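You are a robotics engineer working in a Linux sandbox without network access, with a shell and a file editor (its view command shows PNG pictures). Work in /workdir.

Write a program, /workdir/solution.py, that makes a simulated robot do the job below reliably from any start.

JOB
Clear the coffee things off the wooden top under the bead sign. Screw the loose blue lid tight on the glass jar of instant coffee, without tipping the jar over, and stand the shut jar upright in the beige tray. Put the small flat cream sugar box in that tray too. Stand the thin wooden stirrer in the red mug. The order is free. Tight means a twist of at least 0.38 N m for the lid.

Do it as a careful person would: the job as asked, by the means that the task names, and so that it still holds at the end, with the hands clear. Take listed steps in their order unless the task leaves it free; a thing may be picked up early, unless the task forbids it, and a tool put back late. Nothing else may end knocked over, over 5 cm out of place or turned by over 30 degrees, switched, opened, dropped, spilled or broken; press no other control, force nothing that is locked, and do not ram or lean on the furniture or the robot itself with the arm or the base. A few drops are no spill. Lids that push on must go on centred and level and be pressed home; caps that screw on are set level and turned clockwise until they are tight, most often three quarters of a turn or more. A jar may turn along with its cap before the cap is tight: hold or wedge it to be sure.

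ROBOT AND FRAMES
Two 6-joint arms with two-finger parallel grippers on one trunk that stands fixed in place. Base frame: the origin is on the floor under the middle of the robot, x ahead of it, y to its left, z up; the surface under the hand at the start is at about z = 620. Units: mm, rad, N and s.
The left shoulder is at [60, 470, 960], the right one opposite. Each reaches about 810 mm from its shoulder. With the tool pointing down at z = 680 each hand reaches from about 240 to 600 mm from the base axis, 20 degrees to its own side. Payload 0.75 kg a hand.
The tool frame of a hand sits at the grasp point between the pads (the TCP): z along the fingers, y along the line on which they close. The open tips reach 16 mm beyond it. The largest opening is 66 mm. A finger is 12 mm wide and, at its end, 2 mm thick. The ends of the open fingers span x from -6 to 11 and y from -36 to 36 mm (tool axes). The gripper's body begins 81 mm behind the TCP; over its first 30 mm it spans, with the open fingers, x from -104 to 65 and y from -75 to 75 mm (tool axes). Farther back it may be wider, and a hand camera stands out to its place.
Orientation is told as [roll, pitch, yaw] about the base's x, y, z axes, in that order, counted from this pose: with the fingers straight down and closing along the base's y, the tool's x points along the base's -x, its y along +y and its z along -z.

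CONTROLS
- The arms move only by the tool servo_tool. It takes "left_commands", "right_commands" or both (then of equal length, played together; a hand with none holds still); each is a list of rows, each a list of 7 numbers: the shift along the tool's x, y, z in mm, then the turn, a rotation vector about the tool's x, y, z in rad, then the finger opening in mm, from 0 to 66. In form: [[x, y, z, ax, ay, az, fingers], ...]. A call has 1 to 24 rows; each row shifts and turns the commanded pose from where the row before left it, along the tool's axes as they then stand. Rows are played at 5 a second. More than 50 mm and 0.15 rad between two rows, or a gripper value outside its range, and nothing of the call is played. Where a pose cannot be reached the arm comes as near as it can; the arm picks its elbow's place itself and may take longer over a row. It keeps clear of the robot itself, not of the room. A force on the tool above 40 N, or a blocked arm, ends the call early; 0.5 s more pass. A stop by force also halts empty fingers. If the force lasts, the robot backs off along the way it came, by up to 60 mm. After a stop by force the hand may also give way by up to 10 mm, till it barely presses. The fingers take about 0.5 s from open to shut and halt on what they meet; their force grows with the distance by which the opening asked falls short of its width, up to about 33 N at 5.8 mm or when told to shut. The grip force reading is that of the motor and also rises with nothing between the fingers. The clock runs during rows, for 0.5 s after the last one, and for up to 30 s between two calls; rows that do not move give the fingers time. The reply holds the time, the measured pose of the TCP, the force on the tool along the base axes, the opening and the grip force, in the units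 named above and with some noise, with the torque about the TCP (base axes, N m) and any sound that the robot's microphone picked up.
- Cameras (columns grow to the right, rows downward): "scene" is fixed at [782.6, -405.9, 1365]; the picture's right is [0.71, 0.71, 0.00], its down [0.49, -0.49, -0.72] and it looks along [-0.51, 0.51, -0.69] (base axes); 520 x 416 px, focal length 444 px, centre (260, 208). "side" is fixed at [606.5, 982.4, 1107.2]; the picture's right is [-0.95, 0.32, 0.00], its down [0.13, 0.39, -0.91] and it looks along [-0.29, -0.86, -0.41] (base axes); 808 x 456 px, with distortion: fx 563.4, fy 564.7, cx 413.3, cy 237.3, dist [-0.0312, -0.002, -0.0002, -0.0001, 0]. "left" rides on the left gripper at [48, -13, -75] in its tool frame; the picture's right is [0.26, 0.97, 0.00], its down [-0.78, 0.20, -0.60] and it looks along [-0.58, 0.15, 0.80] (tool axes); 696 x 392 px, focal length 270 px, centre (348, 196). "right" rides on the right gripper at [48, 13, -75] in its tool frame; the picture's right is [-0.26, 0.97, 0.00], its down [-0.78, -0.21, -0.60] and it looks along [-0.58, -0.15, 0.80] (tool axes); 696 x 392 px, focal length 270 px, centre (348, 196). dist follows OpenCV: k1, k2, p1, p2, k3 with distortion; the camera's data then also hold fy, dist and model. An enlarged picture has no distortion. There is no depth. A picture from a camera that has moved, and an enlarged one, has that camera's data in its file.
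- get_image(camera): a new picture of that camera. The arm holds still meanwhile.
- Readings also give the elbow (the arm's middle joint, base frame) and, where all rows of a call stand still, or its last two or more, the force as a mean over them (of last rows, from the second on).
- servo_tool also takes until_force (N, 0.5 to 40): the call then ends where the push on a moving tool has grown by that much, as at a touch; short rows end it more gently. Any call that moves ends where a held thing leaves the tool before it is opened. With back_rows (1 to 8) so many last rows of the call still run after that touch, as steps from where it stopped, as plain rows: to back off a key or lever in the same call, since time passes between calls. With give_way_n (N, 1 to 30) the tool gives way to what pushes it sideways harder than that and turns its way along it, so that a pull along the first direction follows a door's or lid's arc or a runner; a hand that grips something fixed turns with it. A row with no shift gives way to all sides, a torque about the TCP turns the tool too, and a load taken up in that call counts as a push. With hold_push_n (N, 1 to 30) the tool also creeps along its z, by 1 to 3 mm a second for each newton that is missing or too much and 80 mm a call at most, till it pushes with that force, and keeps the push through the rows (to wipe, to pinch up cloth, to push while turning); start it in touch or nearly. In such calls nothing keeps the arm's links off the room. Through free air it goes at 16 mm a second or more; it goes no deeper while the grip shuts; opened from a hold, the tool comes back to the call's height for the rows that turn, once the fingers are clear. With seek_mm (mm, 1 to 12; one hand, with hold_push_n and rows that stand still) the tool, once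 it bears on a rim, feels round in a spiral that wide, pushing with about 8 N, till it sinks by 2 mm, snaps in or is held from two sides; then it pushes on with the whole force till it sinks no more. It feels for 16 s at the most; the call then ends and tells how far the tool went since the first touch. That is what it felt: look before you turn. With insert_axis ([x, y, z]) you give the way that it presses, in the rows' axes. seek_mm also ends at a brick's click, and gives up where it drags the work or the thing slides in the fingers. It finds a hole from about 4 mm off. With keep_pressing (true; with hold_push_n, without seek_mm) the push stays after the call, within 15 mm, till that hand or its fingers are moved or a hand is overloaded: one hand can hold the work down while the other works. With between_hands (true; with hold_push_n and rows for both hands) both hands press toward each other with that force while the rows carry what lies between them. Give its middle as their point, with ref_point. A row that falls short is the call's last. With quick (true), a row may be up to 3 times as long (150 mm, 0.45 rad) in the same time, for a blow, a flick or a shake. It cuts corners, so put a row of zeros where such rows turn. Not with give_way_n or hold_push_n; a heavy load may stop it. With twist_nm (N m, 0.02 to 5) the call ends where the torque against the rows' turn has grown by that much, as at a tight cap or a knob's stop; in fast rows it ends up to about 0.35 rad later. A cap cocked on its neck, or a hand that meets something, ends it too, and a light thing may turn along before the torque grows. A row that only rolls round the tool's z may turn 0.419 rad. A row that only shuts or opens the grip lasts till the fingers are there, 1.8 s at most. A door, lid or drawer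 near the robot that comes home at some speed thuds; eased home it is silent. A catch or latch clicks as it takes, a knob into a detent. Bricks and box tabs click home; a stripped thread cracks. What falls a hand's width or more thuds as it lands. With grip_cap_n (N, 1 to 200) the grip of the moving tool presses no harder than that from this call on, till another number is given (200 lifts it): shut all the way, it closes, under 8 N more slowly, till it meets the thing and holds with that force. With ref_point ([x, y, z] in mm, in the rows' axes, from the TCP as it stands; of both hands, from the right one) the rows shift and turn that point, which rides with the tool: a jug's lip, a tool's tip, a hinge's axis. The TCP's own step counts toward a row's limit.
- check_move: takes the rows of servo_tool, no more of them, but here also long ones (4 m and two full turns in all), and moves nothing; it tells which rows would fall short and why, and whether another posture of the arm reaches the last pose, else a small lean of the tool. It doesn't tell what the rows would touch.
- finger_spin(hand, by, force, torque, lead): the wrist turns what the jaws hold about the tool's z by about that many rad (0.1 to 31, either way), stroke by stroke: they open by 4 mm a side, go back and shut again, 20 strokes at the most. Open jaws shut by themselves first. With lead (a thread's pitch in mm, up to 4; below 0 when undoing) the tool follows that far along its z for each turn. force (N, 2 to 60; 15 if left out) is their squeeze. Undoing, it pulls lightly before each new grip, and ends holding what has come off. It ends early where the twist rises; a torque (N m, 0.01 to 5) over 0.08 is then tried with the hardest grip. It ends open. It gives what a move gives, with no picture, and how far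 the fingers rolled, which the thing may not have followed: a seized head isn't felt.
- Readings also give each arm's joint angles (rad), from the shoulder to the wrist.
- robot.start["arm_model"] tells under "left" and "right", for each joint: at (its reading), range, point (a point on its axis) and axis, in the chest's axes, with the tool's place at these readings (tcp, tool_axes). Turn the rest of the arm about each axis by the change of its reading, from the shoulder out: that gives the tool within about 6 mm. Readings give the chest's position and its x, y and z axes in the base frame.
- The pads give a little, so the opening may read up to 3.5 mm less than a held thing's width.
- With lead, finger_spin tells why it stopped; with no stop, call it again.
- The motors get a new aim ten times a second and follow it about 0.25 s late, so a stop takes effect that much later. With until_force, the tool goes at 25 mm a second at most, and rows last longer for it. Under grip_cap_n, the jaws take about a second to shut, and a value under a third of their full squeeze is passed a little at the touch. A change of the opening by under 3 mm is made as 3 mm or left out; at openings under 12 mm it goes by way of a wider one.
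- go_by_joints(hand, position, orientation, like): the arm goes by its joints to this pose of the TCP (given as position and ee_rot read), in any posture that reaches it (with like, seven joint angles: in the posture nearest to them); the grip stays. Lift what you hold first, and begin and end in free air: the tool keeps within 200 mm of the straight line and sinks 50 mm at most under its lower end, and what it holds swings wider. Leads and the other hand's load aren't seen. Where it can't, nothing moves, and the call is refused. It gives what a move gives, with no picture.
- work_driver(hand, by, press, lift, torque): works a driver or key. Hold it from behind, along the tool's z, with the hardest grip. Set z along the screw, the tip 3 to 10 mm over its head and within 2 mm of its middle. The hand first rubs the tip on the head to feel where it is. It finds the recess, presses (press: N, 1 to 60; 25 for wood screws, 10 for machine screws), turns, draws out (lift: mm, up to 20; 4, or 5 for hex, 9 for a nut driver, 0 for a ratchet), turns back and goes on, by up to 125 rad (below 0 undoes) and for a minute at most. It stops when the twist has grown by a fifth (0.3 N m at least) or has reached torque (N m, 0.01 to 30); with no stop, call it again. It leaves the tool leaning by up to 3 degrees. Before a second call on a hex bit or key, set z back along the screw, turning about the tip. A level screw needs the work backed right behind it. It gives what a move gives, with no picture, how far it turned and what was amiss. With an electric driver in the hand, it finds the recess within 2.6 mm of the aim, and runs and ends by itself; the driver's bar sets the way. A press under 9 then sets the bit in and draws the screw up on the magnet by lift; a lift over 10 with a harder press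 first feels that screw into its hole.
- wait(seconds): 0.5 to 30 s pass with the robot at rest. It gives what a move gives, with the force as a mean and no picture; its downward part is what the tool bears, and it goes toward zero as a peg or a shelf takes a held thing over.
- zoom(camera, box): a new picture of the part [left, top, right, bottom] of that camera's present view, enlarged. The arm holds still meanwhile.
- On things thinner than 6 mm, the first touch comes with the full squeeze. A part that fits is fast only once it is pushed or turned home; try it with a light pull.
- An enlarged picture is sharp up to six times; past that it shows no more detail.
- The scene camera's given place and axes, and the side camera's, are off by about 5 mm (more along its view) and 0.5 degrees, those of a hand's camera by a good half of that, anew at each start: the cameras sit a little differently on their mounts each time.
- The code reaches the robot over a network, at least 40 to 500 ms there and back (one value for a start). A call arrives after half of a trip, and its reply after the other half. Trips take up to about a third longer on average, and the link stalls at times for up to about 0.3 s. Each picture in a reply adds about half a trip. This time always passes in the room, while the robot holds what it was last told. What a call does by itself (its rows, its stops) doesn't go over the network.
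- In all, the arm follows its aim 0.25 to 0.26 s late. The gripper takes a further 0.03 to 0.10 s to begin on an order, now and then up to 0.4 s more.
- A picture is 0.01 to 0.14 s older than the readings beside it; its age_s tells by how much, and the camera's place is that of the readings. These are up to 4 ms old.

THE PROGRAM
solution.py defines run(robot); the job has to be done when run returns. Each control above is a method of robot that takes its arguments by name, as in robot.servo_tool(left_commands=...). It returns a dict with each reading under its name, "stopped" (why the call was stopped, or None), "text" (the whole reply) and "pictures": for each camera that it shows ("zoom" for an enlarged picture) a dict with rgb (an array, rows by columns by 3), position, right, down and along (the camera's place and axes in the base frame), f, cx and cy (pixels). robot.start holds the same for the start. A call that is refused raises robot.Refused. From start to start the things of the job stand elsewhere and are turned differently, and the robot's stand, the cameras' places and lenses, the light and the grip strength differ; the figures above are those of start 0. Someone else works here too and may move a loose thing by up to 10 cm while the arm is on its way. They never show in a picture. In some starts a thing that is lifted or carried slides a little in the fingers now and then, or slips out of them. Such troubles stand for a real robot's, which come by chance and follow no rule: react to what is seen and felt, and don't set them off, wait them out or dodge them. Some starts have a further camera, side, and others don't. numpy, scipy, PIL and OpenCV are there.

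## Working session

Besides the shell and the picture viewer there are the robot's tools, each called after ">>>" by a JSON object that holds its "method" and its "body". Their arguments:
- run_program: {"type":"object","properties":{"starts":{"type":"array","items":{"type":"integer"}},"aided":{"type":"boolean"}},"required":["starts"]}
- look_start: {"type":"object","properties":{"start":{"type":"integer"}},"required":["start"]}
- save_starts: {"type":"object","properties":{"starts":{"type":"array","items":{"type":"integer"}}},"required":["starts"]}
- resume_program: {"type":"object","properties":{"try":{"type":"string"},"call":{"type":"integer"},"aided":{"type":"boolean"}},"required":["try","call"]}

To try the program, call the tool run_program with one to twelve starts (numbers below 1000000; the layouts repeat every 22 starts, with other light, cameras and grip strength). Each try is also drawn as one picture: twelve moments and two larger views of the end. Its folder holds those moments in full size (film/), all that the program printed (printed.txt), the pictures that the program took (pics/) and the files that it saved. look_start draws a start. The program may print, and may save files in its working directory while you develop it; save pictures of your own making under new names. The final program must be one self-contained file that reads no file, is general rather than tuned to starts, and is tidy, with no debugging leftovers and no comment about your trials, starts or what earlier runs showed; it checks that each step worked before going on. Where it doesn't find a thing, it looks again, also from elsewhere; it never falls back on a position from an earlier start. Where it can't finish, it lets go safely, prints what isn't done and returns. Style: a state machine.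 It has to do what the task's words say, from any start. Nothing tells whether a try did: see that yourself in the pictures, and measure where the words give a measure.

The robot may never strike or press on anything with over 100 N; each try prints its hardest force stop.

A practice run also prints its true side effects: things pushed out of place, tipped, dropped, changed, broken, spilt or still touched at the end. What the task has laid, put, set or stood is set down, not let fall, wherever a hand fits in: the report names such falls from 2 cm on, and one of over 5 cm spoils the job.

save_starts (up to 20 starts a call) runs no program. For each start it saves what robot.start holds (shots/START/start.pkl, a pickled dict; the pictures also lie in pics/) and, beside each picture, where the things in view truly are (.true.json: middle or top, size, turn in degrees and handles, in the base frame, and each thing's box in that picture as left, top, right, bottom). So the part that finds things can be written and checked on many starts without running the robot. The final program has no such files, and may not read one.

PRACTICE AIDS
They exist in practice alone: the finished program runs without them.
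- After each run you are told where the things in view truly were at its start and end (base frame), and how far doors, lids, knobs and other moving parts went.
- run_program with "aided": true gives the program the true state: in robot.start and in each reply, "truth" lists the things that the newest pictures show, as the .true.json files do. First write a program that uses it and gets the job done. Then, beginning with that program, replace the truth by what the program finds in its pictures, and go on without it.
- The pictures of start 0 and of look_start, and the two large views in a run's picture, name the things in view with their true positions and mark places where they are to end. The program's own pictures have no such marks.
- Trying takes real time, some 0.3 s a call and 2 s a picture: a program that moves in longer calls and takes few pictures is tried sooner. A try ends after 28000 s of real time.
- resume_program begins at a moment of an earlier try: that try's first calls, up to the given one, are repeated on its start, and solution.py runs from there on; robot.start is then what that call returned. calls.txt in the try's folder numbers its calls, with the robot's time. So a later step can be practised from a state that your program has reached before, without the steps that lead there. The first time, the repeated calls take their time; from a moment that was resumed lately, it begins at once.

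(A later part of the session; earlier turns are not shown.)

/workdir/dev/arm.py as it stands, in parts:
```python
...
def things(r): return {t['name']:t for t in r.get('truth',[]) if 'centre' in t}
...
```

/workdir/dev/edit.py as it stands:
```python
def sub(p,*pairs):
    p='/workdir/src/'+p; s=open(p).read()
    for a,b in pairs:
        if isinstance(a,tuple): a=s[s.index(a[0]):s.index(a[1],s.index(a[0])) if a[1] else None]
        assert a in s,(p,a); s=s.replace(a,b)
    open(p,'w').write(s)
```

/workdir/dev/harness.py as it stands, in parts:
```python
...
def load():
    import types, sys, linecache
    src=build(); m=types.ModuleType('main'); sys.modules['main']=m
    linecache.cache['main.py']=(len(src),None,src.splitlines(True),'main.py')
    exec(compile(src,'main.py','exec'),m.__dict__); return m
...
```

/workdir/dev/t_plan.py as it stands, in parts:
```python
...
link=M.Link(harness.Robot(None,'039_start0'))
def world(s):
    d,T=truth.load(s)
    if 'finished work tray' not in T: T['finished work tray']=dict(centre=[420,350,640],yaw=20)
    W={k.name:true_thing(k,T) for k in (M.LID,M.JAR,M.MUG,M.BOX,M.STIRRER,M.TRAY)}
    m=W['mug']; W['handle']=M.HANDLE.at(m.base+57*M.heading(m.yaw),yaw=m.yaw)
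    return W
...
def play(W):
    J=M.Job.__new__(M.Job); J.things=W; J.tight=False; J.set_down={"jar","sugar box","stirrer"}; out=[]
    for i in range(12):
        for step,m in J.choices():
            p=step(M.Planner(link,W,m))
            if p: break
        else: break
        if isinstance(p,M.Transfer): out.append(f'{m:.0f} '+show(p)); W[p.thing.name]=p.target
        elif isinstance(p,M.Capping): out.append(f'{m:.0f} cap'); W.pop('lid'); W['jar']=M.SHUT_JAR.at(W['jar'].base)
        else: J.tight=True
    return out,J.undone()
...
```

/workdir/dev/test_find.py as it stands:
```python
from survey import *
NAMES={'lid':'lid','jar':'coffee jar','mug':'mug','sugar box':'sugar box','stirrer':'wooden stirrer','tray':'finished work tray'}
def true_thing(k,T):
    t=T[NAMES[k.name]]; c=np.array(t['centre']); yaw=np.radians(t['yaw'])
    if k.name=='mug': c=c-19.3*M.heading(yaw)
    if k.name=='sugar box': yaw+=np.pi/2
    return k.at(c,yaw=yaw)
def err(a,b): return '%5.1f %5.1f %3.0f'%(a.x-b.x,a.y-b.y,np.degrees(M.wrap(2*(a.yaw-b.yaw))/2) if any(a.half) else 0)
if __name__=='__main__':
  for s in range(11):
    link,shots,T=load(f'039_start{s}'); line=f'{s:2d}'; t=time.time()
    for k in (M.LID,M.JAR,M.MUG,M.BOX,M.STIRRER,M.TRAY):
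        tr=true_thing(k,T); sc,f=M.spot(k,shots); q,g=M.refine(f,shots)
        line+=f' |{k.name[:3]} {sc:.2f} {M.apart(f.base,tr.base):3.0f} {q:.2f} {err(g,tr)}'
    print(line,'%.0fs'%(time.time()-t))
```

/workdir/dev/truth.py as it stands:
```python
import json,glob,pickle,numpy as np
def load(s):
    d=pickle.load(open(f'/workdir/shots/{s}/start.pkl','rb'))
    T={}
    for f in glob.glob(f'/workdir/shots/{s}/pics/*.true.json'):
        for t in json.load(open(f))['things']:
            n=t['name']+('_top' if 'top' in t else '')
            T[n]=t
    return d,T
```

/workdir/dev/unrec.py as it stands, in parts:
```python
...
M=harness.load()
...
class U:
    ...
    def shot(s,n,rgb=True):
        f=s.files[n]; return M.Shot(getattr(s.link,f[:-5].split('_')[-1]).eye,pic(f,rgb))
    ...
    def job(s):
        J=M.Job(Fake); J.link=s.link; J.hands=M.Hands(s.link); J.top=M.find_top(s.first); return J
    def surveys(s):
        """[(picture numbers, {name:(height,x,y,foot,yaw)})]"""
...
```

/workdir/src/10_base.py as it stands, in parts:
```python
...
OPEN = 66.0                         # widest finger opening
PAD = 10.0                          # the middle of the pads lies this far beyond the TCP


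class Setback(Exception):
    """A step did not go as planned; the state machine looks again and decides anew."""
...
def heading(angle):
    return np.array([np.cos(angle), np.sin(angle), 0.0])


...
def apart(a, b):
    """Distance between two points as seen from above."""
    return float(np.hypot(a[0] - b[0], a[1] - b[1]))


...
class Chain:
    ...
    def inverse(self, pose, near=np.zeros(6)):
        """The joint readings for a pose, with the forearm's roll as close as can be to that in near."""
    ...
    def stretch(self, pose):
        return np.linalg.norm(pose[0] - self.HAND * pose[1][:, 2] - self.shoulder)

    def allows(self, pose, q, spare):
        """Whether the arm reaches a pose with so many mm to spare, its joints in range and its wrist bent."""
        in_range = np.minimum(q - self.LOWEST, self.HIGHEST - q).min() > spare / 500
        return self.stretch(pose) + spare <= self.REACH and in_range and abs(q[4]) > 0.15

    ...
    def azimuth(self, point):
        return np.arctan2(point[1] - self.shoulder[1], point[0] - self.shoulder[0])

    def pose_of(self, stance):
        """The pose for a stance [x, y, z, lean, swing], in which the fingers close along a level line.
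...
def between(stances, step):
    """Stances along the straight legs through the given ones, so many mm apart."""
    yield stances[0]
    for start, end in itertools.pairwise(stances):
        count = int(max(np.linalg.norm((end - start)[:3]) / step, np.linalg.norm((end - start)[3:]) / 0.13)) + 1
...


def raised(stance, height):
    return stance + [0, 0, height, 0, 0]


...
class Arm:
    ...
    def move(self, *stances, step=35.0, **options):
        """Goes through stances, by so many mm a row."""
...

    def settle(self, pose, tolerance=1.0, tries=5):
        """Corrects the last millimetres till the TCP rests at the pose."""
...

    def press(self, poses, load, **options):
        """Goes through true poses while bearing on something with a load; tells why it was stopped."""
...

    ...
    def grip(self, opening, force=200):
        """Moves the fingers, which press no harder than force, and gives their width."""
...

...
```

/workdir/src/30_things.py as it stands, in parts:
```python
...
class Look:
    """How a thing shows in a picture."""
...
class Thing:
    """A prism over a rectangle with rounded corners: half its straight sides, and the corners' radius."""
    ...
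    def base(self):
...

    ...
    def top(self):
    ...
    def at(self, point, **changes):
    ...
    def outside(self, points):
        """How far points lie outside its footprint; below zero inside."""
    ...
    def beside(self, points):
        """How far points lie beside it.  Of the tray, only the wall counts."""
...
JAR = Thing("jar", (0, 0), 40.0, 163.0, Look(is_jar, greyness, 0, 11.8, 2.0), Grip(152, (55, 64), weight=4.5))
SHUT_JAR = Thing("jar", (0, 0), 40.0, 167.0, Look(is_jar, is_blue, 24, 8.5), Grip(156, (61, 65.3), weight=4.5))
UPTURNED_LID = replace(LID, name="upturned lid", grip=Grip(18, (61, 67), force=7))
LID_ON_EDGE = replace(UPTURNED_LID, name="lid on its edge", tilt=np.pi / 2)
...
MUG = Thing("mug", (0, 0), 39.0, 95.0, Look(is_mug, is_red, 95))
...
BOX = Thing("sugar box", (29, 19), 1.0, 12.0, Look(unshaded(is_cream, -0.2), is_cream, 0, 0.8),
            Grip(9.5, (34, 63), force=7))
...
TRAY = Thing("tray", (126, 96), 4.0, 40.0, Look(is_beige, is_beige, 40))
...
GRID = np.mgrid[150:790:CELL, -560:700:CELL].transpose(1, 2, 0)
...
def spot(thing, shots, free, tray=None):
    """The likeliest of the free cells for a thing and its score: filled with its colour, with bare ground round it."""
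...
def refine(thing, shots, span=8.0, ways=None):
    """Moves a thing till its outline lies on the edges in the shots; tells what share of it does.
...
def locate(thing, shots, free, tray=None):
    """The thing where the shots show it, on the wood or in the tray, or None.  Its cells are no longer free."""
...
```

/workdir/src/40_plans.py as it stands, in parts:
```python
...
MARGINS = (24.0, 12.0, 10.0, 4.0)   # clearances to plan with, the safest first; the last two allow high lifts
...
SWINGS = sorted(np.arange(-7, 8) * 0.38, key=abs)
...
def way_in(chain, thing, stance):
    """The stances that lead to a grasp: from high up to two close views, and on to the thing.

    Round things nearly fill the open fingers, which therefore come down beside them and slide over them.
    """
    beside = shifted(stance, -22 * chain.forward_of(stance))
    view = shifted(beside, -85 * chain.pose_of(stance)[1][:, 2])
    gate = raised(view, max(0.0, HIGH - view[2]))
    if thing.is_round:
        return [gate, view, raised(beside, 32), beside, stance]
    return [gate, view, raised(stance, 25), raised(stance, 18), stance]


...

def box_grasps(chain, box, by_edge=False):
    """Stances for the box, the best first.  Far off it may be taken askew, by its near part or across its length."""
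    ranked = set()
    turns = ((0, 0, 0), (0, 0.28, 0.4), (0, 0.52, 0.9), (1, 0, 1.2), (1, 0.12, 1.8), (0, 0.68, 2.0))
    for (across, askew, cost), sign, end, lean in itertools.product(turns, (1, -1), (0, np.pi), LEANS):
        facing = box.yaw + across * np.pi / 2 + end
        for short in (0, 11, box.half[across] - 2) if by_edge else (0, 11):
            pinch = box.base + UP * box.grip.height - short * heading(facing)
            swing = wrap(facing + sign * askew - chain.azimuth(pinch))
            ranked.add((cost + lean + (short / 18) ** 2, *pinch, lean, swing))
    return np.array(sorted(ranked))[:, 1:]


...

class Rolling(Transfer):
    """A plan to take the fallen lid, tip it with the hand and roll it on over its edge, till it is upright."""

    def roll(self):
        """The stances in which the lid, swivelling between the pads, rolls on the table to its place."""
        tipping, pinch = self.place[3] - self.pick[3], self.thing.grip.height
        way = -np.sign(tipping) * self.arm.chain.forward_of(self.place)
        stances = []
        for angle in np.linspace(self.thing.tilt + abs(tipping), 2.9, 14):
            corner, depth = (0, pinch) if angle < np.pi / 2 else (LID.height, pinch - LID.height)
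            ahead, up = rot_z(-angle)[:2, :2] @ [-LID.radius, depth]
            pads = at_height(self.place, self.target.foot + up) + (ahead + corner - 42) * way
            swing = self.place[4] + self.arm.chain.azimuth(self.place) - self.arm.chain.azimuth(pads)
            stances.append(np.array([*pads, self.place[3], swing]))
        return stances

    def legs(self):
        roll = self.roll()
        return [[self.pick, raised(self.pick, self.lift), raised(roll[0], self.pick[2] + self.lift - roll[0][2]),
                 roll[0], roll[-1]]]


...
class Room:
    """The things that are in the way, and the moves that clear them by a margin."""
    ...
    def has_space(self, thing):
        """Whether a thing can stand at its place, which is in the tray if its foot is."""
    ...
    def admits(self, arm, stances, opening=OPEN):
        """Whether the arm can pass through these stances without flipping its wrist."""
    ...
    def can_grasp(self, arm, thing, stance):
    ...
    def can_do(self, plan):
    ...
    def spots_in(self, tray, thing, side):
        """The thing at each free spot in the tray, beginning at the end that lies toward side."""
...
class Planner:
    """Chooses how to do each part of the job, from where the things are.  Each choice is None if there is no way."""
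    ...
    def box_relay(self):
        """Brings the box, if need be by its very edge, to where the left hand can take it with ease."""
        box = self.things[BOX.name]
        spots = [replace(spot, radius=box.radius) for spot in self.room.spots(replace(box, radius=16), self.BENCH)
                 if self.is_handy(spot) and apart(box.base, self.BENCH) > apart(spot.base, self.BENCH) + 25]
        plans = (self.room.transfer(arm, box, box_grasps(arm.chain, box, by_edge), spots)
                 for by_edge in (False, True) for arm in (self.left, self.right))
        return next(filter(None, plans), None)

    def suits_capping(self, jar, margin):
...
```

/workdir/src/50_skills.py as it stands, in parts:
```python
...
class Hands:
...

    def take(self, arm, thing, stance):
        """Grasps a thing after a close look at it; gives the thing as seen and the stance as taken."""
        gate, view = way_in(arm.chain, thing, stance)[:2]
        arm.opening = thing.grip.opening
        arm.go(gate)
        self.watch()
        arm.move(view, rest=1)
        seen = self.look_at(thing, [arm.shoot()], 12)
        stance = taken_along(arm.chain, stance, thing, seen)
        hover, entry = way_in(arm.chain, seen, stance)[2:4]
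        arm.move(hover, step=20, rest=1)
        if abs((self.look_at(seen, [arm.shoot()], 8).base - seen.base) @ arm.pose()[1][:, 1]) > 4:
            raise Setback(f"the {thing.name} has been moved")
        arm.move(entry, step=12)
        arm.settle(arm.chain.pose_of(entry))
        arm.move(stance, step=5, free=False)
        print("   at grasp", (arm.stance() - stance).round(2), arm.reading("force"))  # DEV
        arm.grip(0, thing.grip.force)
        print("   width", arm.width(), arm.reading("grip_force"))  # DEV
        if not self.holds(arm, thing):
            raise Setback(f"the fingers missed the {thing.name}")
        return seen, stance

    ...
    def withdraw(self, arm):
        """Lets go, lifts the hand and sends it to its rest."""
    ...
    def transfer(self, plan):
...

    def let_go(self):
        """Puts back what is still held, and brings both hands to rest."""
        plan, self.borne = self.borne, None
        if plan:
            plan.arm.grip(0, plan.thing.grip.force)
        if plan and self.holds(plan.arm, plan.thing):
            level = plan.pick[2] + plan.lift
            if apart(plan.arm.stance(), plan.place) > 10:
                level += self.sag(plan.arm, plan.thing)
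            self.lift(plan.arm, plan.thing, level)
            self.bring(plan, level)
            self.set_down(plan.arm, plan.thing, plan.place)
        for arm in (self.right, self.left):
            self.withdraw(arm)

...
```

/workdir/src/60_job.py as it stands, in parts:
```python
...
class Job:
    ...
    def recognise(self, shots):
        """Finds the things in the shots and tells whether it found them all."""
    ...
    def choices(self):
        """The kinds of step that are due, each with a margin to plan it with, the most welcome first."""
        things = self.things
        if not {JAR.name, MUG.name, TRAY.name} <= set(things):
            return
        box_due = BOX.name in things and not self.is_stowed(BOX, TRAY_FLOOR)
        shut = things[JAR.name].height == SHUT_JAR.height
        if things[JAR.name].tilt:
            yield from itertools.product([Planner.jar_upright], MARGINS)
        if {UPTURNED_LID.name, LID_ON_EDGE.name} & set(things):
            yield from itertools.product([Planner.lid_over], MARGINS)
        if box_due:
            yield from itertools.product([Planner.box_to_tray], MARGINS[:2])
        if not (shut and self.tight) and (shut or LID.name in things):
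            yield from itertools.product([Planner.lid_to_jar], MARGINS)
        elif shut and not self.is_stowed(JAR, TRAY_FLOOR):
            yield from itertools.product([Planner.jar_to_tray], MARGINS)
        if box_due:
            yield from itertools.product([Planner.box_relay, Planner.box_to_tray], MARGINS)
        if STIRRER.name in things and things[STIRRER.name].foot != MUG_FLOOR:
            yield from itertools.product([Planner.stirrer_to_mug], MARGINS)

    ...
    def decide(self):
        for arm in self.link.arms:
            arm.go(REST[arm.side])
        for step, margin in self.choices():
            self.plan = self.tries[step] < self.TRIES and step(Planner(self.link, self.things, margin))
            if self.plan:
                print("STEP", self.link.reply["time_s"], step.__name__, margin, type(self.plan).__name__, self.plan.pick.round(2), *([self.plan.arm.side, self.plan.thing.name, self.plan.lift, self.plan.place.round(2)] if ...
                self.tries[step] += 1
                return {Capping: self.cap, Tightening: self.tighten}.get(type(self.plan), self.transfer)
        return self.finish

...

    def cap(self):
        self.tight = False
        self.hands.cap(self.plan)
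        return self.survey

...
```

```bash
cd /workdir/dev; cat > t_126.py <<'E'
from unrec import *
from collections import Counter
u=U('066_start126'); J=u.job(); g,T=u.surveys()[-1]
J.recognise([u.shot(n) for n in g]); pickle.dump({k:dataclasses.replace(t,look=None) for k,t in J.things.items()} and None,open('/dev/null','wb'))
box=J.things['sugar box']; print(box.base,box.yaw,J.things['handle'].base)
for arm in u.link.arms:
  print(arm.side,M.apart(box.base,arm.chain.shoulder),arm.chain.azimuth(box.base))
  room=M.Room(J.things.values(),4.0); empty=M.Room([],4.0)
  c=Counter(); ok=[]
  for s in M.box_grasps(arm.chain,box,True):
    w=M.way_in(arm.chain,box,s)
    r=('reach' if not empty.admits(arm,w[-1:]) else 'way reach' if not empty.admits(arm,w) else 'blocked' if not room.can_grasp(arm,box,s) else 'ok'); c[r]+=1
    if r!='reach': ok.append((r,s.round(2),round(arm.chain.stretch(arm.chain.pose_of(s)))))
  print(c)
  for o in ok[:12]: print('  ',o)
E
python3 t_126.py; cat t_plan.py | head -60
```

```text
   tray 620 score 0.71 quality 0.85 [393.8 357.3 620. ]
   mug 620 score 0.34 quality 0.84 [ 498.  -154.2  620. ]
   jar 624 score 0.58 quality 1.00 [378. 415. 624.]
   lid on jar quality 1.00 [374.4 406.4 764.4]
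   sugar box 620 score 0.74 quality 0.98 [532.3 -13.  620. ]
   in mug [0.24 0.22 0.24 0.19]
[532.35 -13.01 620.  ] 0.15740740740740738 [ 547.4  -125.66  620.  ]
left 676.2850901438119 -0.7960447723175795
Counter({'reach': 480})
right 656.8824833034989 0.769941758811596
Counter({'reach': 476, 'way reach': 4})
   ('way reach', array([505.68, -17.24, 629.5 ,   0.6 ,  -0.12]), 541)
   ('way reach', array([505.68, -17.24, 629.5 ,   0.85,  -0.12]), 516)
   ('way reach', array([505.68, -17.24, 629.5 ,   0.6 ,   0.04]), 541)
   ('way reach', array([505.68, -17.24, 629.5 ,   0.85,   0.04]), 515)
from survey import *
import truth, types, sys
from test_find import true_thing
link=M.Link(harness.Robot(None,'039_start0'))
def world(s):
    d,T=truth.load(s)
    if 'finished work tray' not in T: T['finished work tray']=dict(centre=[420,350,640],yaw=20)
    W={k.name:true_thing(k,T) for k in (M.LID,M.JAR,M.MUG,M.BOX,M.STIRRER,M.TRAY)}
    m=W['mug']; W['handle']=M.HANDLE.at(m.base+57*M.heading(m.yaw),yaw=m.yaw)
    return W
def show(p): return f'{p.arm.side[0]} {p.thing.name[:3]} l{p.pick[3]:.1f} h{p.lift:.0f}'
def play(W):
    J=M.Job.__new__(M.Job); J.things=W; J.tight=False; J.set_down={"jar","sugar box","stirrer"}; out=[]
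    for i in range(12):
        for step,m in J.choices():
            p=step(M.Planner(link,W,m))
            if p: break
        else: break
        if isinstance(p,M.Transfer): out.append(f'{m:.0f} '+show(p)); W[p.thing.name]=p.target
        elif isinstance(p,M.Capping): out.append(f'{m:.0f} cap'); W.pop('lid'); W['jar']=M.SHUT_JAR.at(W['jar'].base)
        else: J.tight=True
    return out,J.undone()
if __name__=='__main__':
  for s in (map(int,sys.argv[1:]) if sys.argv[1:] else range(22)):
    t=time.time(); out,undone=play(world(s))
    print(s,' | '.join(out),undone or '','%.0fs'%(time.time()-t),flush=True)
```

View /workdir/dev/t.png

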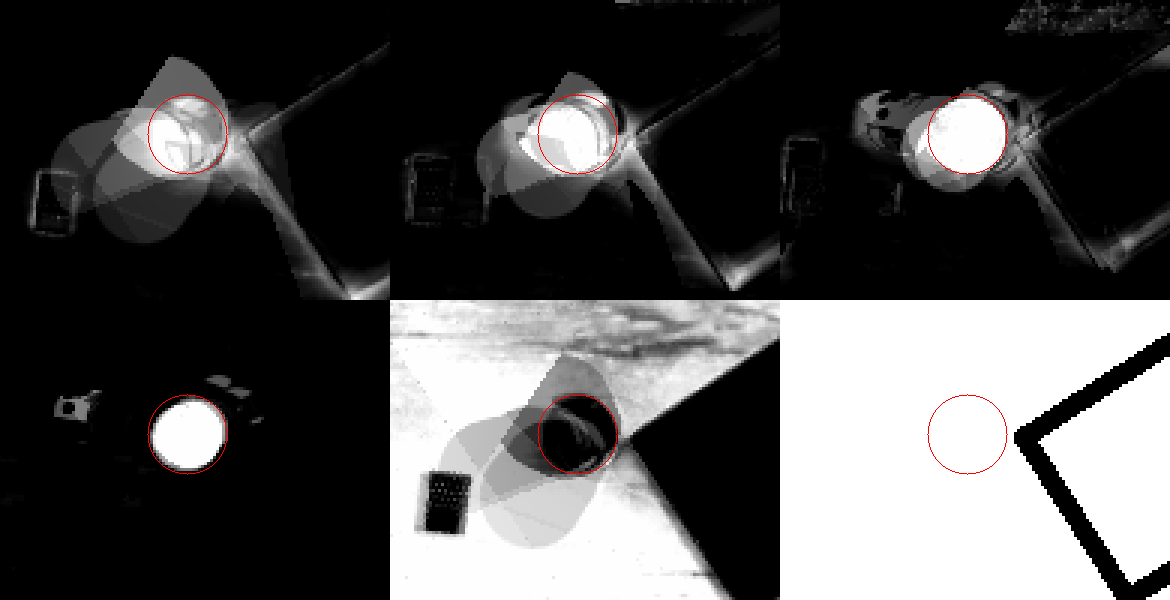

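```bash
cd /workdir/dev; cat >> t_126.py <<'E'
print([ (j.get('range')) for j in (START['arm_model']['right']['joints'] if isinstance(START['arm_model']['right'],dict) and 'joints' in START['arm_model']['right'] else [])] or START['arm_model']['right'])
arm=u.link.right
for r,s,_ in ok:
    q=np.zeros(6); print(s)
    for st in M.between(M.way_in(arm.chain,box,s),30):
        p=arm.chain.pose_of(st); q0=q; q=arm.chain.inverse(p,q)
        if not arm.chain.allows(p,q,2) or np.abs(q-q0).max()>1.2: print('   ',st[:3],q,round(arm.chain.stretch(p)))
E
python3 t_126.py | tail -32 | cut -c1-260
```

```text
Counter({'reach': 476, 'way reach': 4})
   ('way reach', array([505.68, -17.24, 629.5 ,   0.6 ,  -0.12]), 541)
   ('way reach', array([505.68, -17.24, 629.5 ,   0.85,  -0.12]), 516)
   ('way reach', array([505.68, -17.24, 629.5 ,   0.6 ,   0.04]), 541)
   ('way reach', array([505.68, -17.24, 629.5 ,   0.85,   0.04]), 515)
{'at': [1.11701, 0.64158, 0.0, 1.04388, -0.00035, 1.47184, 1.11492], 'range': [[-3.05433, 3.05433], [-1.81514, 1.22173], [0.0, 0.0], [0.03491, 3.10669], [-3.05433, 3.05433], [-1.8326, 2.19911], [-3.05433, 3.05433]], 'point': [[60.0, -470.0, -48.0], [60.0, -470
[505.68 -17.24 629.5    0.6   -0.12]
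    [451.01 -60.95 880.  ] [ 0.85  0.46  1.63 -0.19  0.44  0.36] 458
    [451.01 -60.95 751.18] [ 0.86  0.72  1.67 -0.51  0.15  0.68] 450
    [451.01 -60.95 725.42] [ 0.86  0.79  1.65 -0.69  0.11  0.87] 453
    [451.01 -60.95 699.65] [ 0.86  0.85  1.63 -0.98  0.08  1.16] 457
    [469.23 -46.38 684.6 ] [ 0.85  0.94  1.5  -0.68  0.11  0.85] 483
[505.68 -17.24 629.5    0.85  -0.12]
    [438.62 -70.85 880.  ] [ 0.87  0.38  1.91 -1.53  0.1   1.7 ] 398
    [438.62 -70.85 852.23] [ 0.87  0.44  1.92 -2.11  0.12  2.28] 395
    [438.62 -70.85 768.91] [ 0.88  0.66  1.91 -2.73  0.28  2.92] 398
    [438.62 -70.85 741.14] [ 0.88  0.74  1.89 -2.8   0.33  2.99] 402
    [438.62 -70.85 713.37] [ 0.88  0.82  1.86 -2.84  0.38  3.03] 409
    [438.62 -70.85 685.6 ] [ 0.88  0.9   1.82 -2.87  0.42  3.07] 417
    [455.38 -57.45 677.82] [ 0.87  0.95  1.72 -2.84  0.37  3.03] 440
    [472.15 -44.05 670.05] [ 0.86  1.01  1.6  -2.79  0.32  2.98] 462
    [488.91 -30.64 662.27] [ 0.86  1.07  1.48 -2.73  0.26  2.91] 485
[505.68 -17.24 629.5    0.6    0.04]
    [458.67 -69.1  880.  ] [ 0.79  0.46  1.64  0.06  0.43 -0.04] 456
    [458.67 -69.1  751.18] [ 0.79  0.72  1.67  0.22  0.12 -0.2 ] 448
    [458.67 -69.1  725.42] [ 0.79  0.79  1.66  0.33  0.08 -0.32] 451
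    [458.67 -69.1  699.65] [ 0.79  0.85  1.64  0.6   0.04 -0.59] 455
    [474.34 -51.81 684.6 ] [ 0.8   0.94  1.5   0.32  0.08 -0.3 ] 481
    [490.01 -34.53 669.55] [ 0.8   1.03  1.35  0.2   0.13 -0.18] 507
[505.68 -17.24 629.5    0.85   0.04]
    [448.02 -80.85 880.  ] [ 0.79  0.38  1.92 -1.51 -0.07  1.53] 396
    [448.02 -80.85 852.23] [ 0.79  0.44  1.93 -0.55 -0.12  0.56] 393
```

```bash
cd /workdir/dev; cat > t_jar3.py <<'E'
"""coarse jar errors over recorded surveys"""
from unrec import *
BODY=M.Thing("jar",(0,0),38.0,112.0,M.Look(M.is_jar,M.is_jar,108))
SHOULDER=M.Thing("jar",(0,0),38.0,115.0,M.Look(M.is_jar,M.is_jar,20))
out=[]
for run in sys.argv[2:]:
    u=U(run); J=u.job()
    for k,(g,T) in enumerate(u.surveys()):
        if not {'jar','tray','mug'}<=set(T): continue
        shots=[u.shot(n) for n in g[:8]]
        h,x,y,f,yaw=T['tray']; tray=M.TRAY.at((x,y),yaw=yaw); mug=M.MUG.at(T['mug'][1:3])
        free=J.top&(tray.beside(M.GRID)>6)&(mug.beside(M.GRID)>6)
        ref=np.array(T['jar'][1:3]); 
        if run=='066_start119' and k>=4: ref=np.array([373.7,138.6])
        sc,jar=M.spot(M.JAR,shots,free,tray)
        qa,a=M.refine(BODY.at(jar.base,foot=jar.foot),shots,40); qb,b=M.refine(SHOULDER.at(jar.base,foot=jar.foot),shots,40)
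        out.append((run,k,T['jar'][0],sc,M.apart(jar.base,ref),qa,M.apart(a.base,ref),qb,M.apart(b.base,ref)))
pickle.dump(out,open(sys.argv[1],'wb'))
E
cd ../runs; R=$(ls -d 066_* 065_*); cd ../dev; (timeout 1700 python3 t_jar3.py j1.pkl $R >/dev/null 2>j1.err &) ; 
cat > t_far.py <<'E'
"""moved boxes without a plan"""
from t_plan import *
import io,contextlib
rng=np.random.default_rng(1); bad=[]; n=0
for s in range(22):
    for i in range(int(sys.argv[1])):
        W=world(s); b=W['sugar box']
        while True:
            c=b.at(b.base+rng.uniform(50,100)*M.heading(rng.uniform(0,6.283)))
            if all(t.outside(c.base)>42 for k,t in W.items() if k!='sugar box') and c.x<700: break
        d=[M.apart(c.base,a.chain.shoulder) for a in link.arms]; n+=1
        if min(d)<590: continue
        W['sugar box']=c; W.pop('lid'); tr=W['tray']; W['jar']=M.Room([tr],12).spots_in(tr,M.SHUT_JAR,M.heading(2.1))[0]; W.pop('stirrer')
        ok=True
        for step in range(4):
            p=next(filter(None,(f(M.Planner(link,W,m)) for f in (M.Planner.box_to_tray,M.Planner.box_relay) for m in M.MARGINS)),None)
            if not p: ok=False; break
            W['sugar box']=p.target
            if p.target.foot==M.TRAY_FLOOR: break
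        if not ok: bad.append(min(d)); print(s,c.base[:2].round(),np.round(d),'mug',round(W['mug'].outside(c.base)),'step',step,flush=True)
print(len(bad),'of',n,np.sort(bad).round())
E
timeout 560 python3 t_far.py 8
```

```text
0 [691. 166.] [700. 896.] mug 346 step 0
0 [673. 171.] [682. 887.] mug 333 step 0
0 [695. 202.] [689. 925.] mug 369 step 0
0 [635. 124.] [671. 827.] mug 276 step 0
2 [565.  31.] [669. 712.] mug 120 step 0
2 [535.  15.] [658. 679.] mug 109 step 0
2 [576.  26.] [680. 716.] mug 115 step 0
4 [573. -22.] [710. 681.] mug 119 step 0
4 [558. -54.] [723. 648.] mug 90 step 0
7 [574.  23.] [682. 712.] mug 184 step 0
7 [564.  31.] [669. 711.] mug 188 step 0
7 [628.  81.] [689. 791.] mug 260 step 0
7 [575.  47.] [667. 730.] mug 206 step 0
8 [614. 113.] [659. 804.] mug 241 step 0
8 [643. 124.] [678. 832.] mug 268 step 0
8 [639. 125.] [674. 831.] mug 266 step 0
8 [675. 166.] [686. 884.] mug 320 step 0
10 [540. -28.] [692. 653.] mug 194 step 0
11 [ 613. -125.] [813. 652.] mug 161 step 0
11 [ 648. -190.] [884. 651.] mug 122 step 0
11 [ 635. -125.] [828. 671.] mug 170 step 0
11 [ 617. -126.] [816. 654.] mug 161 step 0
13 [620.  73.] [686. 780.] mug 274 step 0
13 [630. 131.] [663. 828.] mug 331 step 0
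13 [650. 157.] [668. 860.] mug 362 step 0
13 [618. 109.] [665. 805.] mug 307 step 0
14 [624. 105.] [672. 805.] mug 206 step 0
15 [652. 170.] [663. 871.] mug 136 step 0
15 [646. 149.] [668. 852.] mug 119 step 0
15 [672. 134.] [698. 860.] mug 135 step 0
15 [596.  94.] [655. 778.] mug 50 step 0
15 [680. 193.] [679. 908.] mug 172 step 0
17 [538.  14.] [660. 680.] mug 255 step 0
19 [554.   7.] [677. 687.] mug 86 step 0
19 [602.  68.] [674. 764.] mug 154 step 0
21 [529. -37.] [691. 639.] mug 84 step 0
21 [540. -27.] [691. 653.] mug 95 step 0
37 of 176 [639. 648. 651. 652. 653. 653. 654. 655. 658. 659. 660. 663. 663. 665. 667. 668. 668. 669. 669. 671. 671. 672. 674. 674. 677. 678. 679. 680. 681. 682. 682. 686. 686. 689. 689. 698. 700.]
```

```bash
cd /workdir/dev; while pgrep -f t_jar3.py >/dev/null; do sleep 10; done; cat j1.err | tail -3; python3 - <<'E'
import pickle,numpy as np
o=pickle.load(open('j1.pkl','rb')); a=np.array([r[2:] for r in o]); np.set_printoptions(precision=2,suppress=True)
print(len(o))
for name,i in (('spot',2),('body',4),('shoulder',6)): print(name,np.percentile(a[:,i],(50,90,97,100)))
print('qual',np.percentile(a[:,3],(0,3,50)),np.percentile(a[:,5],(0,3,50)))
for r in o:
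    if max(r[4],r[6],r[8])>11: print(r[0],r[1],np.array(r[2:]))
E
```

```text
Still running in the background as job /tmp/bash_jobs.1000/39cf55713bf8 (pid 13370).
```

```bash
cat /tmp/bash_jobs.1000/39cf55713bf8/stdout | tail -40
```

```text
205
spot [ 6.68  9.63 11.61 26.63]
body [1.07 3.05 5.37 8.64]
shoulder [1.11 4.98 7.35 9.01]
qual [0.48 0.51 0.67] [0.38 0.47 0.6 ]
065_start107 6 [167.     0.5   13.21   0.71   6.17   0.52   3.2 ]
065_start107 7 [167.     0.51  13.12   0.7    4.98   0.49   3.59]
065_start111 6 [167.     0.59  11.03   0.57   0.99   0.5    0.21]
065_start114 4 [167.     0.61  21.47   0.67   0.47   0.57   0.15]
066_start115 6 [167.     0.62  12.18   0.64   1.48   0.55   1.19]
066_start119 4 [167.     0.62  23.66   0.57   3.82   0.48   2.92]
066_start119 5 [163.     0.59  26.63   0.51   1.62   0.48   0.88]
066_start127 4 [167.     0.61  11.69   0.57   1.27   0.62   0.86]
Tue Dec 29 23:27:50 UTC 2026
```

```bash
cd /workdir/dev; grep -n "def locate" -A14 ../src/30_things.py; grep -n "locate(JAR" ../src/*.py; echo ---; cat exp2.py; echo ---; cat e_hang.py; echo ---; cat edit.py; tail -22 ../runs/066_start126/calls.txt | tr '\n' ';'
```

```text
283:def locate(thing, shots, free, tray=None):
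284-    """The thing where the shots show it, on the wood or in the tray, or None.  Its cells are no longer free."""
285-    score, thing = spot(thing, shots, free, tray)
286-    span = max(8.0, 0.6 * thing.height, thing.size / 4)
287-    quality, thing = (1.0, thing) if thing.look.line else refine(thing, shots, span)
288-    print(f"   {thing.name} {thing.foot:.0f} score {score:.2f} quality {quality:.2f} {thing.base.round(1)}")  # DEV
289-    if score < 0.25 or quality < 0.5:
290-        return None
291-    free &= thing.beside(GRID) > 6
292-    return thing
293-
294-
295-def find_handle(mug, shots):
296-    """The handle, where the shots show the most red beside the mug."""
297-    yaws = np.arange(36) * np.pi / 18
../src/60_job.py:58:        jar = locate(JAR, shots, free, tray)
---
"""Experiments resumed from a run of which only the pictures were kept."""
import sys; sys.path.insert(0,'/workdir/dev')
import unrec, harness, numpy as np, cv2, contextlib, traceback, pickle
M=unrec.M
def setup(robot,run):
    u=unrec.U(run); J=u.job(); rob=harness.Robot(robot); J.link.robot,J.link.reply=rob,rob.start
    for a in J.link.arms:
        a.command=a.read_pose(); a.opening=0.0 if a.reading('grip_force')>3 else 66.0
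    return J,rob
def main(robot,run,fn):
    with open('log.txt','w',buffering=1) as f, contextlib.redirect_stdout(f):
        try: fn(*setup(robot,run))
        except Exception: traceback.print_exc(file=f)
    print(open('log.txt').read().splitlines()[-1][:200])
---
"""resume 063_start97 call 379 (stirrer lifted): the new hang step"""
import exp2, numpy as np, unrec, contextlib, io
M=exp2.M
def fn(J,rob):
    u=unrec.U('063_start97'); K=u.job()
    with contextlib.redirect_stdout(io.StringIO()): K.recognise([u.shot(n) for n in u.surveys()[6][0]])
    J.things=J.hands.things=K.things; J.tight=True; J.set_down={'jar','sugar box'}
    plan=M.Planner(J.link,J.things,24.0).stirrer_to_mug(); H=J.hands; arm=plan.arm; arm.opening=0.0
    arm.jump(arm.pose())
    place=H.hang(plan,plan.pick[2]+plan.lift); H.watch(plan.thing); H.set_down(arm,plan.thing,place); H.watch(plan.thing); H.withdraw(arm)
    J.set_down.add('stirrer'); J.survey(); J.finish()
def run(robot): exp2.main(robot,'063_start97',fn)
---
def sub(p,*pairs):
    p='/workdir/src/'+p; s=open(p).read()
    for a,b in pairs:
        if isinstance(a,tuple): a=s[s.index(a[0]):s.index(a[1],s.index(a[0])) if a[1] else None]
        assert a in s,(p,a); s=s.replace(a,b)
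    open(p,'w').write(s)
427 554.0 s go_by_joints;428 554.9 s servo_tool;429 557.1 s go_by_joints;430 558.1 s servo_tool;431 558.2 s get_image;432 558.3 s get_image;433 560.1 s servo_tool;434 561.9 s servo_tool;435 561.9 s get_image;436 562.0 s get_image;437 564.0 s servo_tool;438 566.0 s servo_tool;439 566.1 s get_image;440 566.2 s get_image;441 568.2 s servo_tool;442 570.2 s servo_tool;443 570.3 s get_image;444 570.4 s get_image;445 574.9 s go_by_joints;446 576.6 s go_by_joints;447 578.3 s go_by_joints;448 580.1 s go_by_joints;
```

```bash
cd /workdir/dev; cp -r ../src ../src_065; cat > ed67.py <<'E'
from edit import sub
sub('30_things.py',
('''    span = max(8.0, 0.6 * thing.height, thing.size / 4)
    quality, thing = (1.0, thing) if thing.look.line else refine(thing, shots, span)
''','''    quality, thing = refine(thing, shots, max(8.0, 0.6 * thing.height, thing.size / 4))
'''),
('''def find_handle(mug, shots):''','''def find_jar(shots, free, tray):
    """The upright jar, placed by the outline of its dark part, or None.  Its cells are no longer free."""
    score, jar = spot(JAR, shots, free, tray)
    if score < 0.25:
        return None
    jar = jar.at(refine(COFFEE.at(jar.base, foot=jar.foot), shots, 40)[1].base)
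    free &= jar.beside(GRID) > 6
    return jar


def find_handle(mug, shots):'''),
('''UPTURNED_LID = ''','''COFFEE = Thing("coffee in the jar", (0, 0), 38.0, 112.0, Look(is_jar, is_jar, 108))
UPTURNED_LID = '''))
sub('60_job.py',('locate(JAR, shots, free, tray)','find_jar(shots, free, tray)'),
('''            yield from itertools.product([Planner.box_relay, Planner.box_to_tray], MARGINS)''',
 '''            yield from itertools.product([Planner.box_relay, Planner.box_to_tray, Planner.box_drag], MARGINS)'''),
('''                return {Capping: self.cap, Tightening: self.tighten}.get(type(self.plan), self.transfer)''',
 '''                states = {Capping: self.cap, Tightening: self.tighten, Dragging: self.drag}
                return states.get(type(self.plan), self.transfer)'''),
('''    def cap(self):''','''    def drag(self):
        self.hands.drag(self.plan)
        return self.survey

    def cap(self):'''))
sub('40_plans.py',
('''    Round things nearly fill the open fingers, which therefore come down beside them and slide over them.
    """''','''    Round things nearly fill the open fingers, which therefore come down beside them and slide over them.  On its
    way to a flat thing the hand leans less at first where it would else come in line with the forearm.
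    """'''),
('''    return [gate, view, raised(stance, 25), raised(stance, 18), stance]''',
 '''    less = [0, 0, 0, 0.2 * (0.55 < stance[3] < 0.68), 0]
    return [gate - less, view - less, raised(stance, 25), raised(stance, 18), stance]'''),
('def box_grasps(chain, box, by_edge=False):','def box_grasps(chain, box):'),
('for short in (0, 11, box.half[across] - 2) if by_edge else (0, 11):','for short in (0, 11):'),
('''class Rolling(Transfer):''','''class Dragging(Transfer):
    """A plan to draw a thing along the table with the fingertips on its top."""


class Rolling(Transfer):'''),
('''Brings the box, if need be by its very edge, to where''','''Brings the box to where'''),
('''        plans = (self.room.transfer(arm, box, box_grasps(arm.chain, box, by_edge), spots)
                 for by_edge in (False, True) for arm in (self.left, self.right))
        return next(filter(None, plans), None)
''','''        plans = (self.room.transfer(arm, box, box_grasps(arm.chain, box), spots) for arm in (self.left, self.right))
        return next(filter(None, plans), None)

    def box_drag(self):
        """Draws the box closer, by the nearest part of its top, when it lies too far off for a grasp."""
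        box = self.things[BOX.name]
        arms = sorted((self.left, self.right), key=lambda arm: apart(box.base, arm.chain.shoulder))
        for arm, inset, lean, swing in itertools.product(arms, (12, 8, 5, 3), (0.5, 0.6, 0.65), SWINGS[:5]):
            inner = np.add(box.half, box.radius - inset)
            near = np.clip(((arm.chain.shoulder - box.base) @ box.axes)[:2], -inner, inner)
            touch = np.array([*(box.top + box.axes @ [*near, TIP]), lean, swing])
            if not self.room.can_grasp(arm, box, touch):
                continue
            for length, aside in itertools.product((90, 50), SWINGS[:5]):
                pull = -length * heading(arm.chain.azimuth(touch) + aside)
                target = box.at(box.base + pull)
                plan = Dragging(arm, box, touch, 0.0, touch + [*pull, -length / 300, 0], target)
                if self.room.has_space(target) and self.room.can_do(plan):
                    return plan
        return None
'''))
sub('10_base.py',('''lies this far beyond the TCP
''','''lies this far beyond the TCP
TIP = 7.0                           # and this far above the lowest point of the fingers
'''))
sub('50_skills.py',
('''    def take(self, arm, thing, stance):
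        """Grasps a thing after a close look at it; gives the thing as seen and the stance as taken."""
''','''    def approach(self, arm, thing, stance):
        """Brings the hand up to a thing with two close looks; gives the thing as seen and the stance to suit."""
'''),
('''        arm.settle(arm.chain.pose_of(entry))
        arm.move(stance, step=5, free=False)
''','''        arm.settle(arm.chain.pose_of(entry))
        return seen, stance

    def take(self, arm, thing, stance):
        """Grasps a thing; gives the thing as seen and the stance as taken."""
        seen, stance = self.approach(arm, thing, stance)
        arm.move(stance, step=5, free=False)
'''),
('''    def let_go(self):''','''    def drag(self, plan):
        """Presses the shut fingertips lightly on a thing and draws it along."""
        arm = plan.arm
        _, touch = self.approach(arm, plan.thing, plan.pick)
        arm.grip(0)
        arm.move(touch, step=4, free=False)
        stopped = arm.press([arm.chain.pose_of(touch)] * 3, (2, 4, 6))
        if stopped:
            raise Setback(f"the {arm.side} arm was stopped: {stopped}")
        arm.move(plan.place, step=5, free=False)
        arm.load = 0.0
        arm.move(raised(plan.place, 20), step=10, free=False)
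        self.withdraw(arm)

    def let_go(self):'''))
E
python3 ed67.py && sed -i 's/for f in (M.Planner.box_to_tray,M.Planner.box_relay) for m/for f in (M.Planner.box_to_tray,M.Planner.box_relay,M.Planner.box_drag) for m/; s/            W\[.sugar box.\]=p.target/            W["sugar box"]=p.target\n            if isinstance(p,M.Dragging): print("   drag",s,round(min(d)),p.arm.side,p.pick[3:],round(-c.outside(p.pick)),round(M.apart(p.pick,p.place)))/' t_far.py && (timeout 560 python3 t_far.py 8 > far.txt &) ; cd /workdir/dev; timeout 560 python3 t_plan.py | cut -c1-170; while pgrep -f t_far.py >/dev/null; do sleep 3; done; cat far.txt
```

```text
0 24 l sug l0.6 h70 | 4 l jar l0.0 h18 | 4 cap | 24 l jar l0.0 h70 | 12 r sti l0.0 h300  7s
1 24 l jar l0.0 h18 | 24 r lid l0.0 h18 | 24 cap | 24 l jar l0.0 h70 | 12 l sug l0.5 h58 | 24 r sti l-0.3 h300  3s
2 24 l sug l0.3 h70 | 24 l jar l0.0 h18 | 24 r lid l0.0 h18 | 24 cap | 24 l jar l0.0 h70 | 24 r sti l-0.3 h300  3s
3 24 l sug l0.2 h70 | 24 l jar l0.0 h18 | 24 r lid l0.0 h18 | 24 cap | 24 l jar l0.0 h70 | 24 r sti l-0.3 h300  3s
4 24 l jar l0.2 h18 | 24 r lid l0.0 h18 | 24 cap | 24 l jar l0.2 h70 | 24 r sug l0.5 h18 | 12 l sug l0.0 h58 | 24 r sti l-0.3 h300  3s
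5 24 l sug l0.5 h70 | 24 l jar l0.0 h18 | 24 r lid l0.0 h18 | 24 cap | 24 l jar l0.0 h70 | 4 r sti l0.0 h300  2s
6 24 l sug l0.2 h70 | 24 l jar l0.0 h18 | 24 r lid l0.0 h18 | 24 cap | 24 l jar l0.0 h70 | 12 r sti l-0.1 h300  4s
7 12 l sug l0.3 h58 | 24 l jar l0.0 h18 | 24 r lid l0.5 h58 | 24 cap | 24 l jar l0.0 h70 | 24 r sti l-0.3 h300  1s
8 24 l sug l0.6 h70 | 24 l jar l0.0 h18 | 24 r lid l0.0 h18 | 24 cap | 24 l jar l0.0 h70 | 24 r sti l-0.3 h300  1s
9 24 l jar l0.2 h18 | 24 r lid l0.0 h18 | 24 cap | 24 l jar l0.0 h70 | 12 l sug l0.5 h58 | 24 r sti l-0.3 h300  3s
10 12 r jar l0.5 h18 | 12 r lid l0.0 h18 | 12 cap | 24 l jar l0.0 h70 | 24 r sug l0.5 h18 | 12 l sug l0.0 h58 | 24 r sti l-0.3 h300  2s
11 12 r jar l0.5 h18 | 12 r lid l0.0 h18 | 12 cap | 24 l jar l0.0 h70 | 24 r sug l0.6 h18 | 12 l sug l0.0 h58 | 24 r sti l-0.1 h300  4s
12 12 l jar l0.0 h18 | 12 cap | 24 l jar l0.0 h70 | 12 l sug l0.2 h58 | 12 r sti l0.2 h300  3s
13 24 l sug l0.5 h70 | 24 l jar l0.0 h58 | 24 r lid l0.0 h18 | 24 cap | 24 l jar l0.0 h70 | 24 r sti l-0.3 h300  3s
14 24 l sug l0.3 h70 | 24 l jar l0.0 h18 | 24 r lid l0.0 h18 | 24 cap | 24 l jar l0.0 h70 | 24 r sti l-0.3 h300  2s
15 24 l sug l0.6 h70 | 24 l jar l0.0 h58 | 24 r lid l0.6 h18 | 24 cap | 24 l jar l0.0 h70 | 12 r sti l-0.3 h300  2s
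16 24 l sug l0.3 h70 | 24 l jar l0.0 h18 | 24 r lid l0.0 h18 | 24 cap | 24 l jar l0.0 h70 | 24 r sti l-0.3 h300  2s
17 12 l jar l0.2 h18 | 12 r lid l0.0 h18 | 12 cap | 24 l jar l0.0 h70 | 12 l sug l0.3 h58 | 24 r sti l-0.3 h300  6s
18 24 l sug l0.3 h70 | 24 l jar l0.0 h18 | 24 cap | 24 l jar l0.0 h70 | 24 r sti l-0.1 h300  2s
19 24 l sug l0.3 h70 | 24 l jar l0.0 h18 | 24 r lid l0.5 h58 | 24 cap | 24 l jar l0.0 h70 | 24 r sti l-0.1 h300  1s
20 24 l sug l0.0 h70 | 24 l jar l0.0 h18 | 24 r lid l0.0 h18 | 24 cap | 24 l jar l0.0 h70 | 24 r sti l-0.3 h300  5s
21 24 l jar l0.5 h18 | 24 r lid l0.0 h18 | 24 cap | 24 l jar l0.0 h70 | 12 r sug l0.2 h18 | 12 l sug l0.0 h58 | 24 r sti l-0.3 h300  4s
0 [691. 166.] [700. 896.] mug 346 step 0
0 [673. 171.] [682. 887.] mug 333 step 0
0 [695. 202.] [689. 925.] mug 369 step 0
0 [635. 124.] [671. 827.] mug 276 step 0
   drag 2 669 left [0.6 0. ] 5 90
   drag 2 641 left [0.5 0. ] 12 90
   drag 2 641 left [0.5 0. ] 12 90
   drag 2 658 left [0.6 0. ] 8 90
   drag 2 640 left [0.5 0. ] 12 90
2 [576.  26.] [680. 716.] mug 115 step 0
4 [573. -22.] [710. 681.] mug 119 step 0
   drag 4 653 left [0.6 0. ] 12 90
   drag 4 647 left [0.5 0. ] 12 90
   drag 4 648 right [ 0.65 -0.38] 12 90
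   drag 5 650 right [0.6 0. ] 12 90
7 [574.  23.] [682. 712.] mug 184 step 0
   drag 7 669 left [0.65 0.  ] 5 90
7 [628.  81.] [689. 791.] mug 260 step 0
   drag 7 667 left [0.6 0. ] 3 90
   drag 8 659 left [0.6 0. ] 8 90
   drag 8 678 left [0.65 0.  ] 3 90
   drag 8 643 left [0.5 0. ] 12 90
   drag 8 674 left [0.65 0.  ] 3 90
8 [675. 166.] [686. 884.] mug 320 step 0
   drag 9 647 left [0.5 0. ] 12 90
   drag 10 639 right [0.5 0. ] 12 90
   drag 10 653 right [0.6 0. ] 12 90
   drag 11 652 right [0.6 0. ] 12 90
   drag 11 651 right [0.6 0. ] 12 90
   drag 11 671 right [0.65 0.  ] 5 90
   drag 11 654 right [0.6 0. ] 12 90
13 [620.  73.] [686. 780.] mug 274 step 0
   drag 13 663 left [0.65 0.  ] 5 90
   drag 13 668 left [0.65 0.  ] 3 90
   drag 13 665 left [0.65 0.  ] 5 90
   drag 14 672 left [0.65 0.  ] 3 90
   drag 15 663 left [0.6 0. ] 5 90
   drag 15 668 left [0.65 0.  ] 8 90
15 [672. 134.] [698. 860.] mug 135 step 0
15 [596.  94.] [655. 778.] mug 50 step 0
   drag 15 679 left [0.65 0.  ] 3 90
   drag 16 647 left [0.5 0. ] 12 90
   drag 17 660 left [0.6 0. ] 8 90
   drag 17 641 left [0.5 0. ] 12 90
   drag 17 644 left [0.5 0. ] 12 50
18 [499. -43.] [676. 612.] mug 51 step 0
   drag 19 677 left [0.65 0.  ] 3 90
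   drag 19 661 left [0.6 0. ] 8 90
   drag 19 674 left [0.65 0.  ] 3 90
   drag 19 654 left [0.6 0. ] 12 90
   drag 21 639 right [ 0.6  -0.76] 3 90
21 [540. -27.] [691. 653.] mug 95 step 0
14 of 176 [612. 653. 655. 671. 680. 681. 682. 682. 686. 686. 689. 689. 698. 700.]
```

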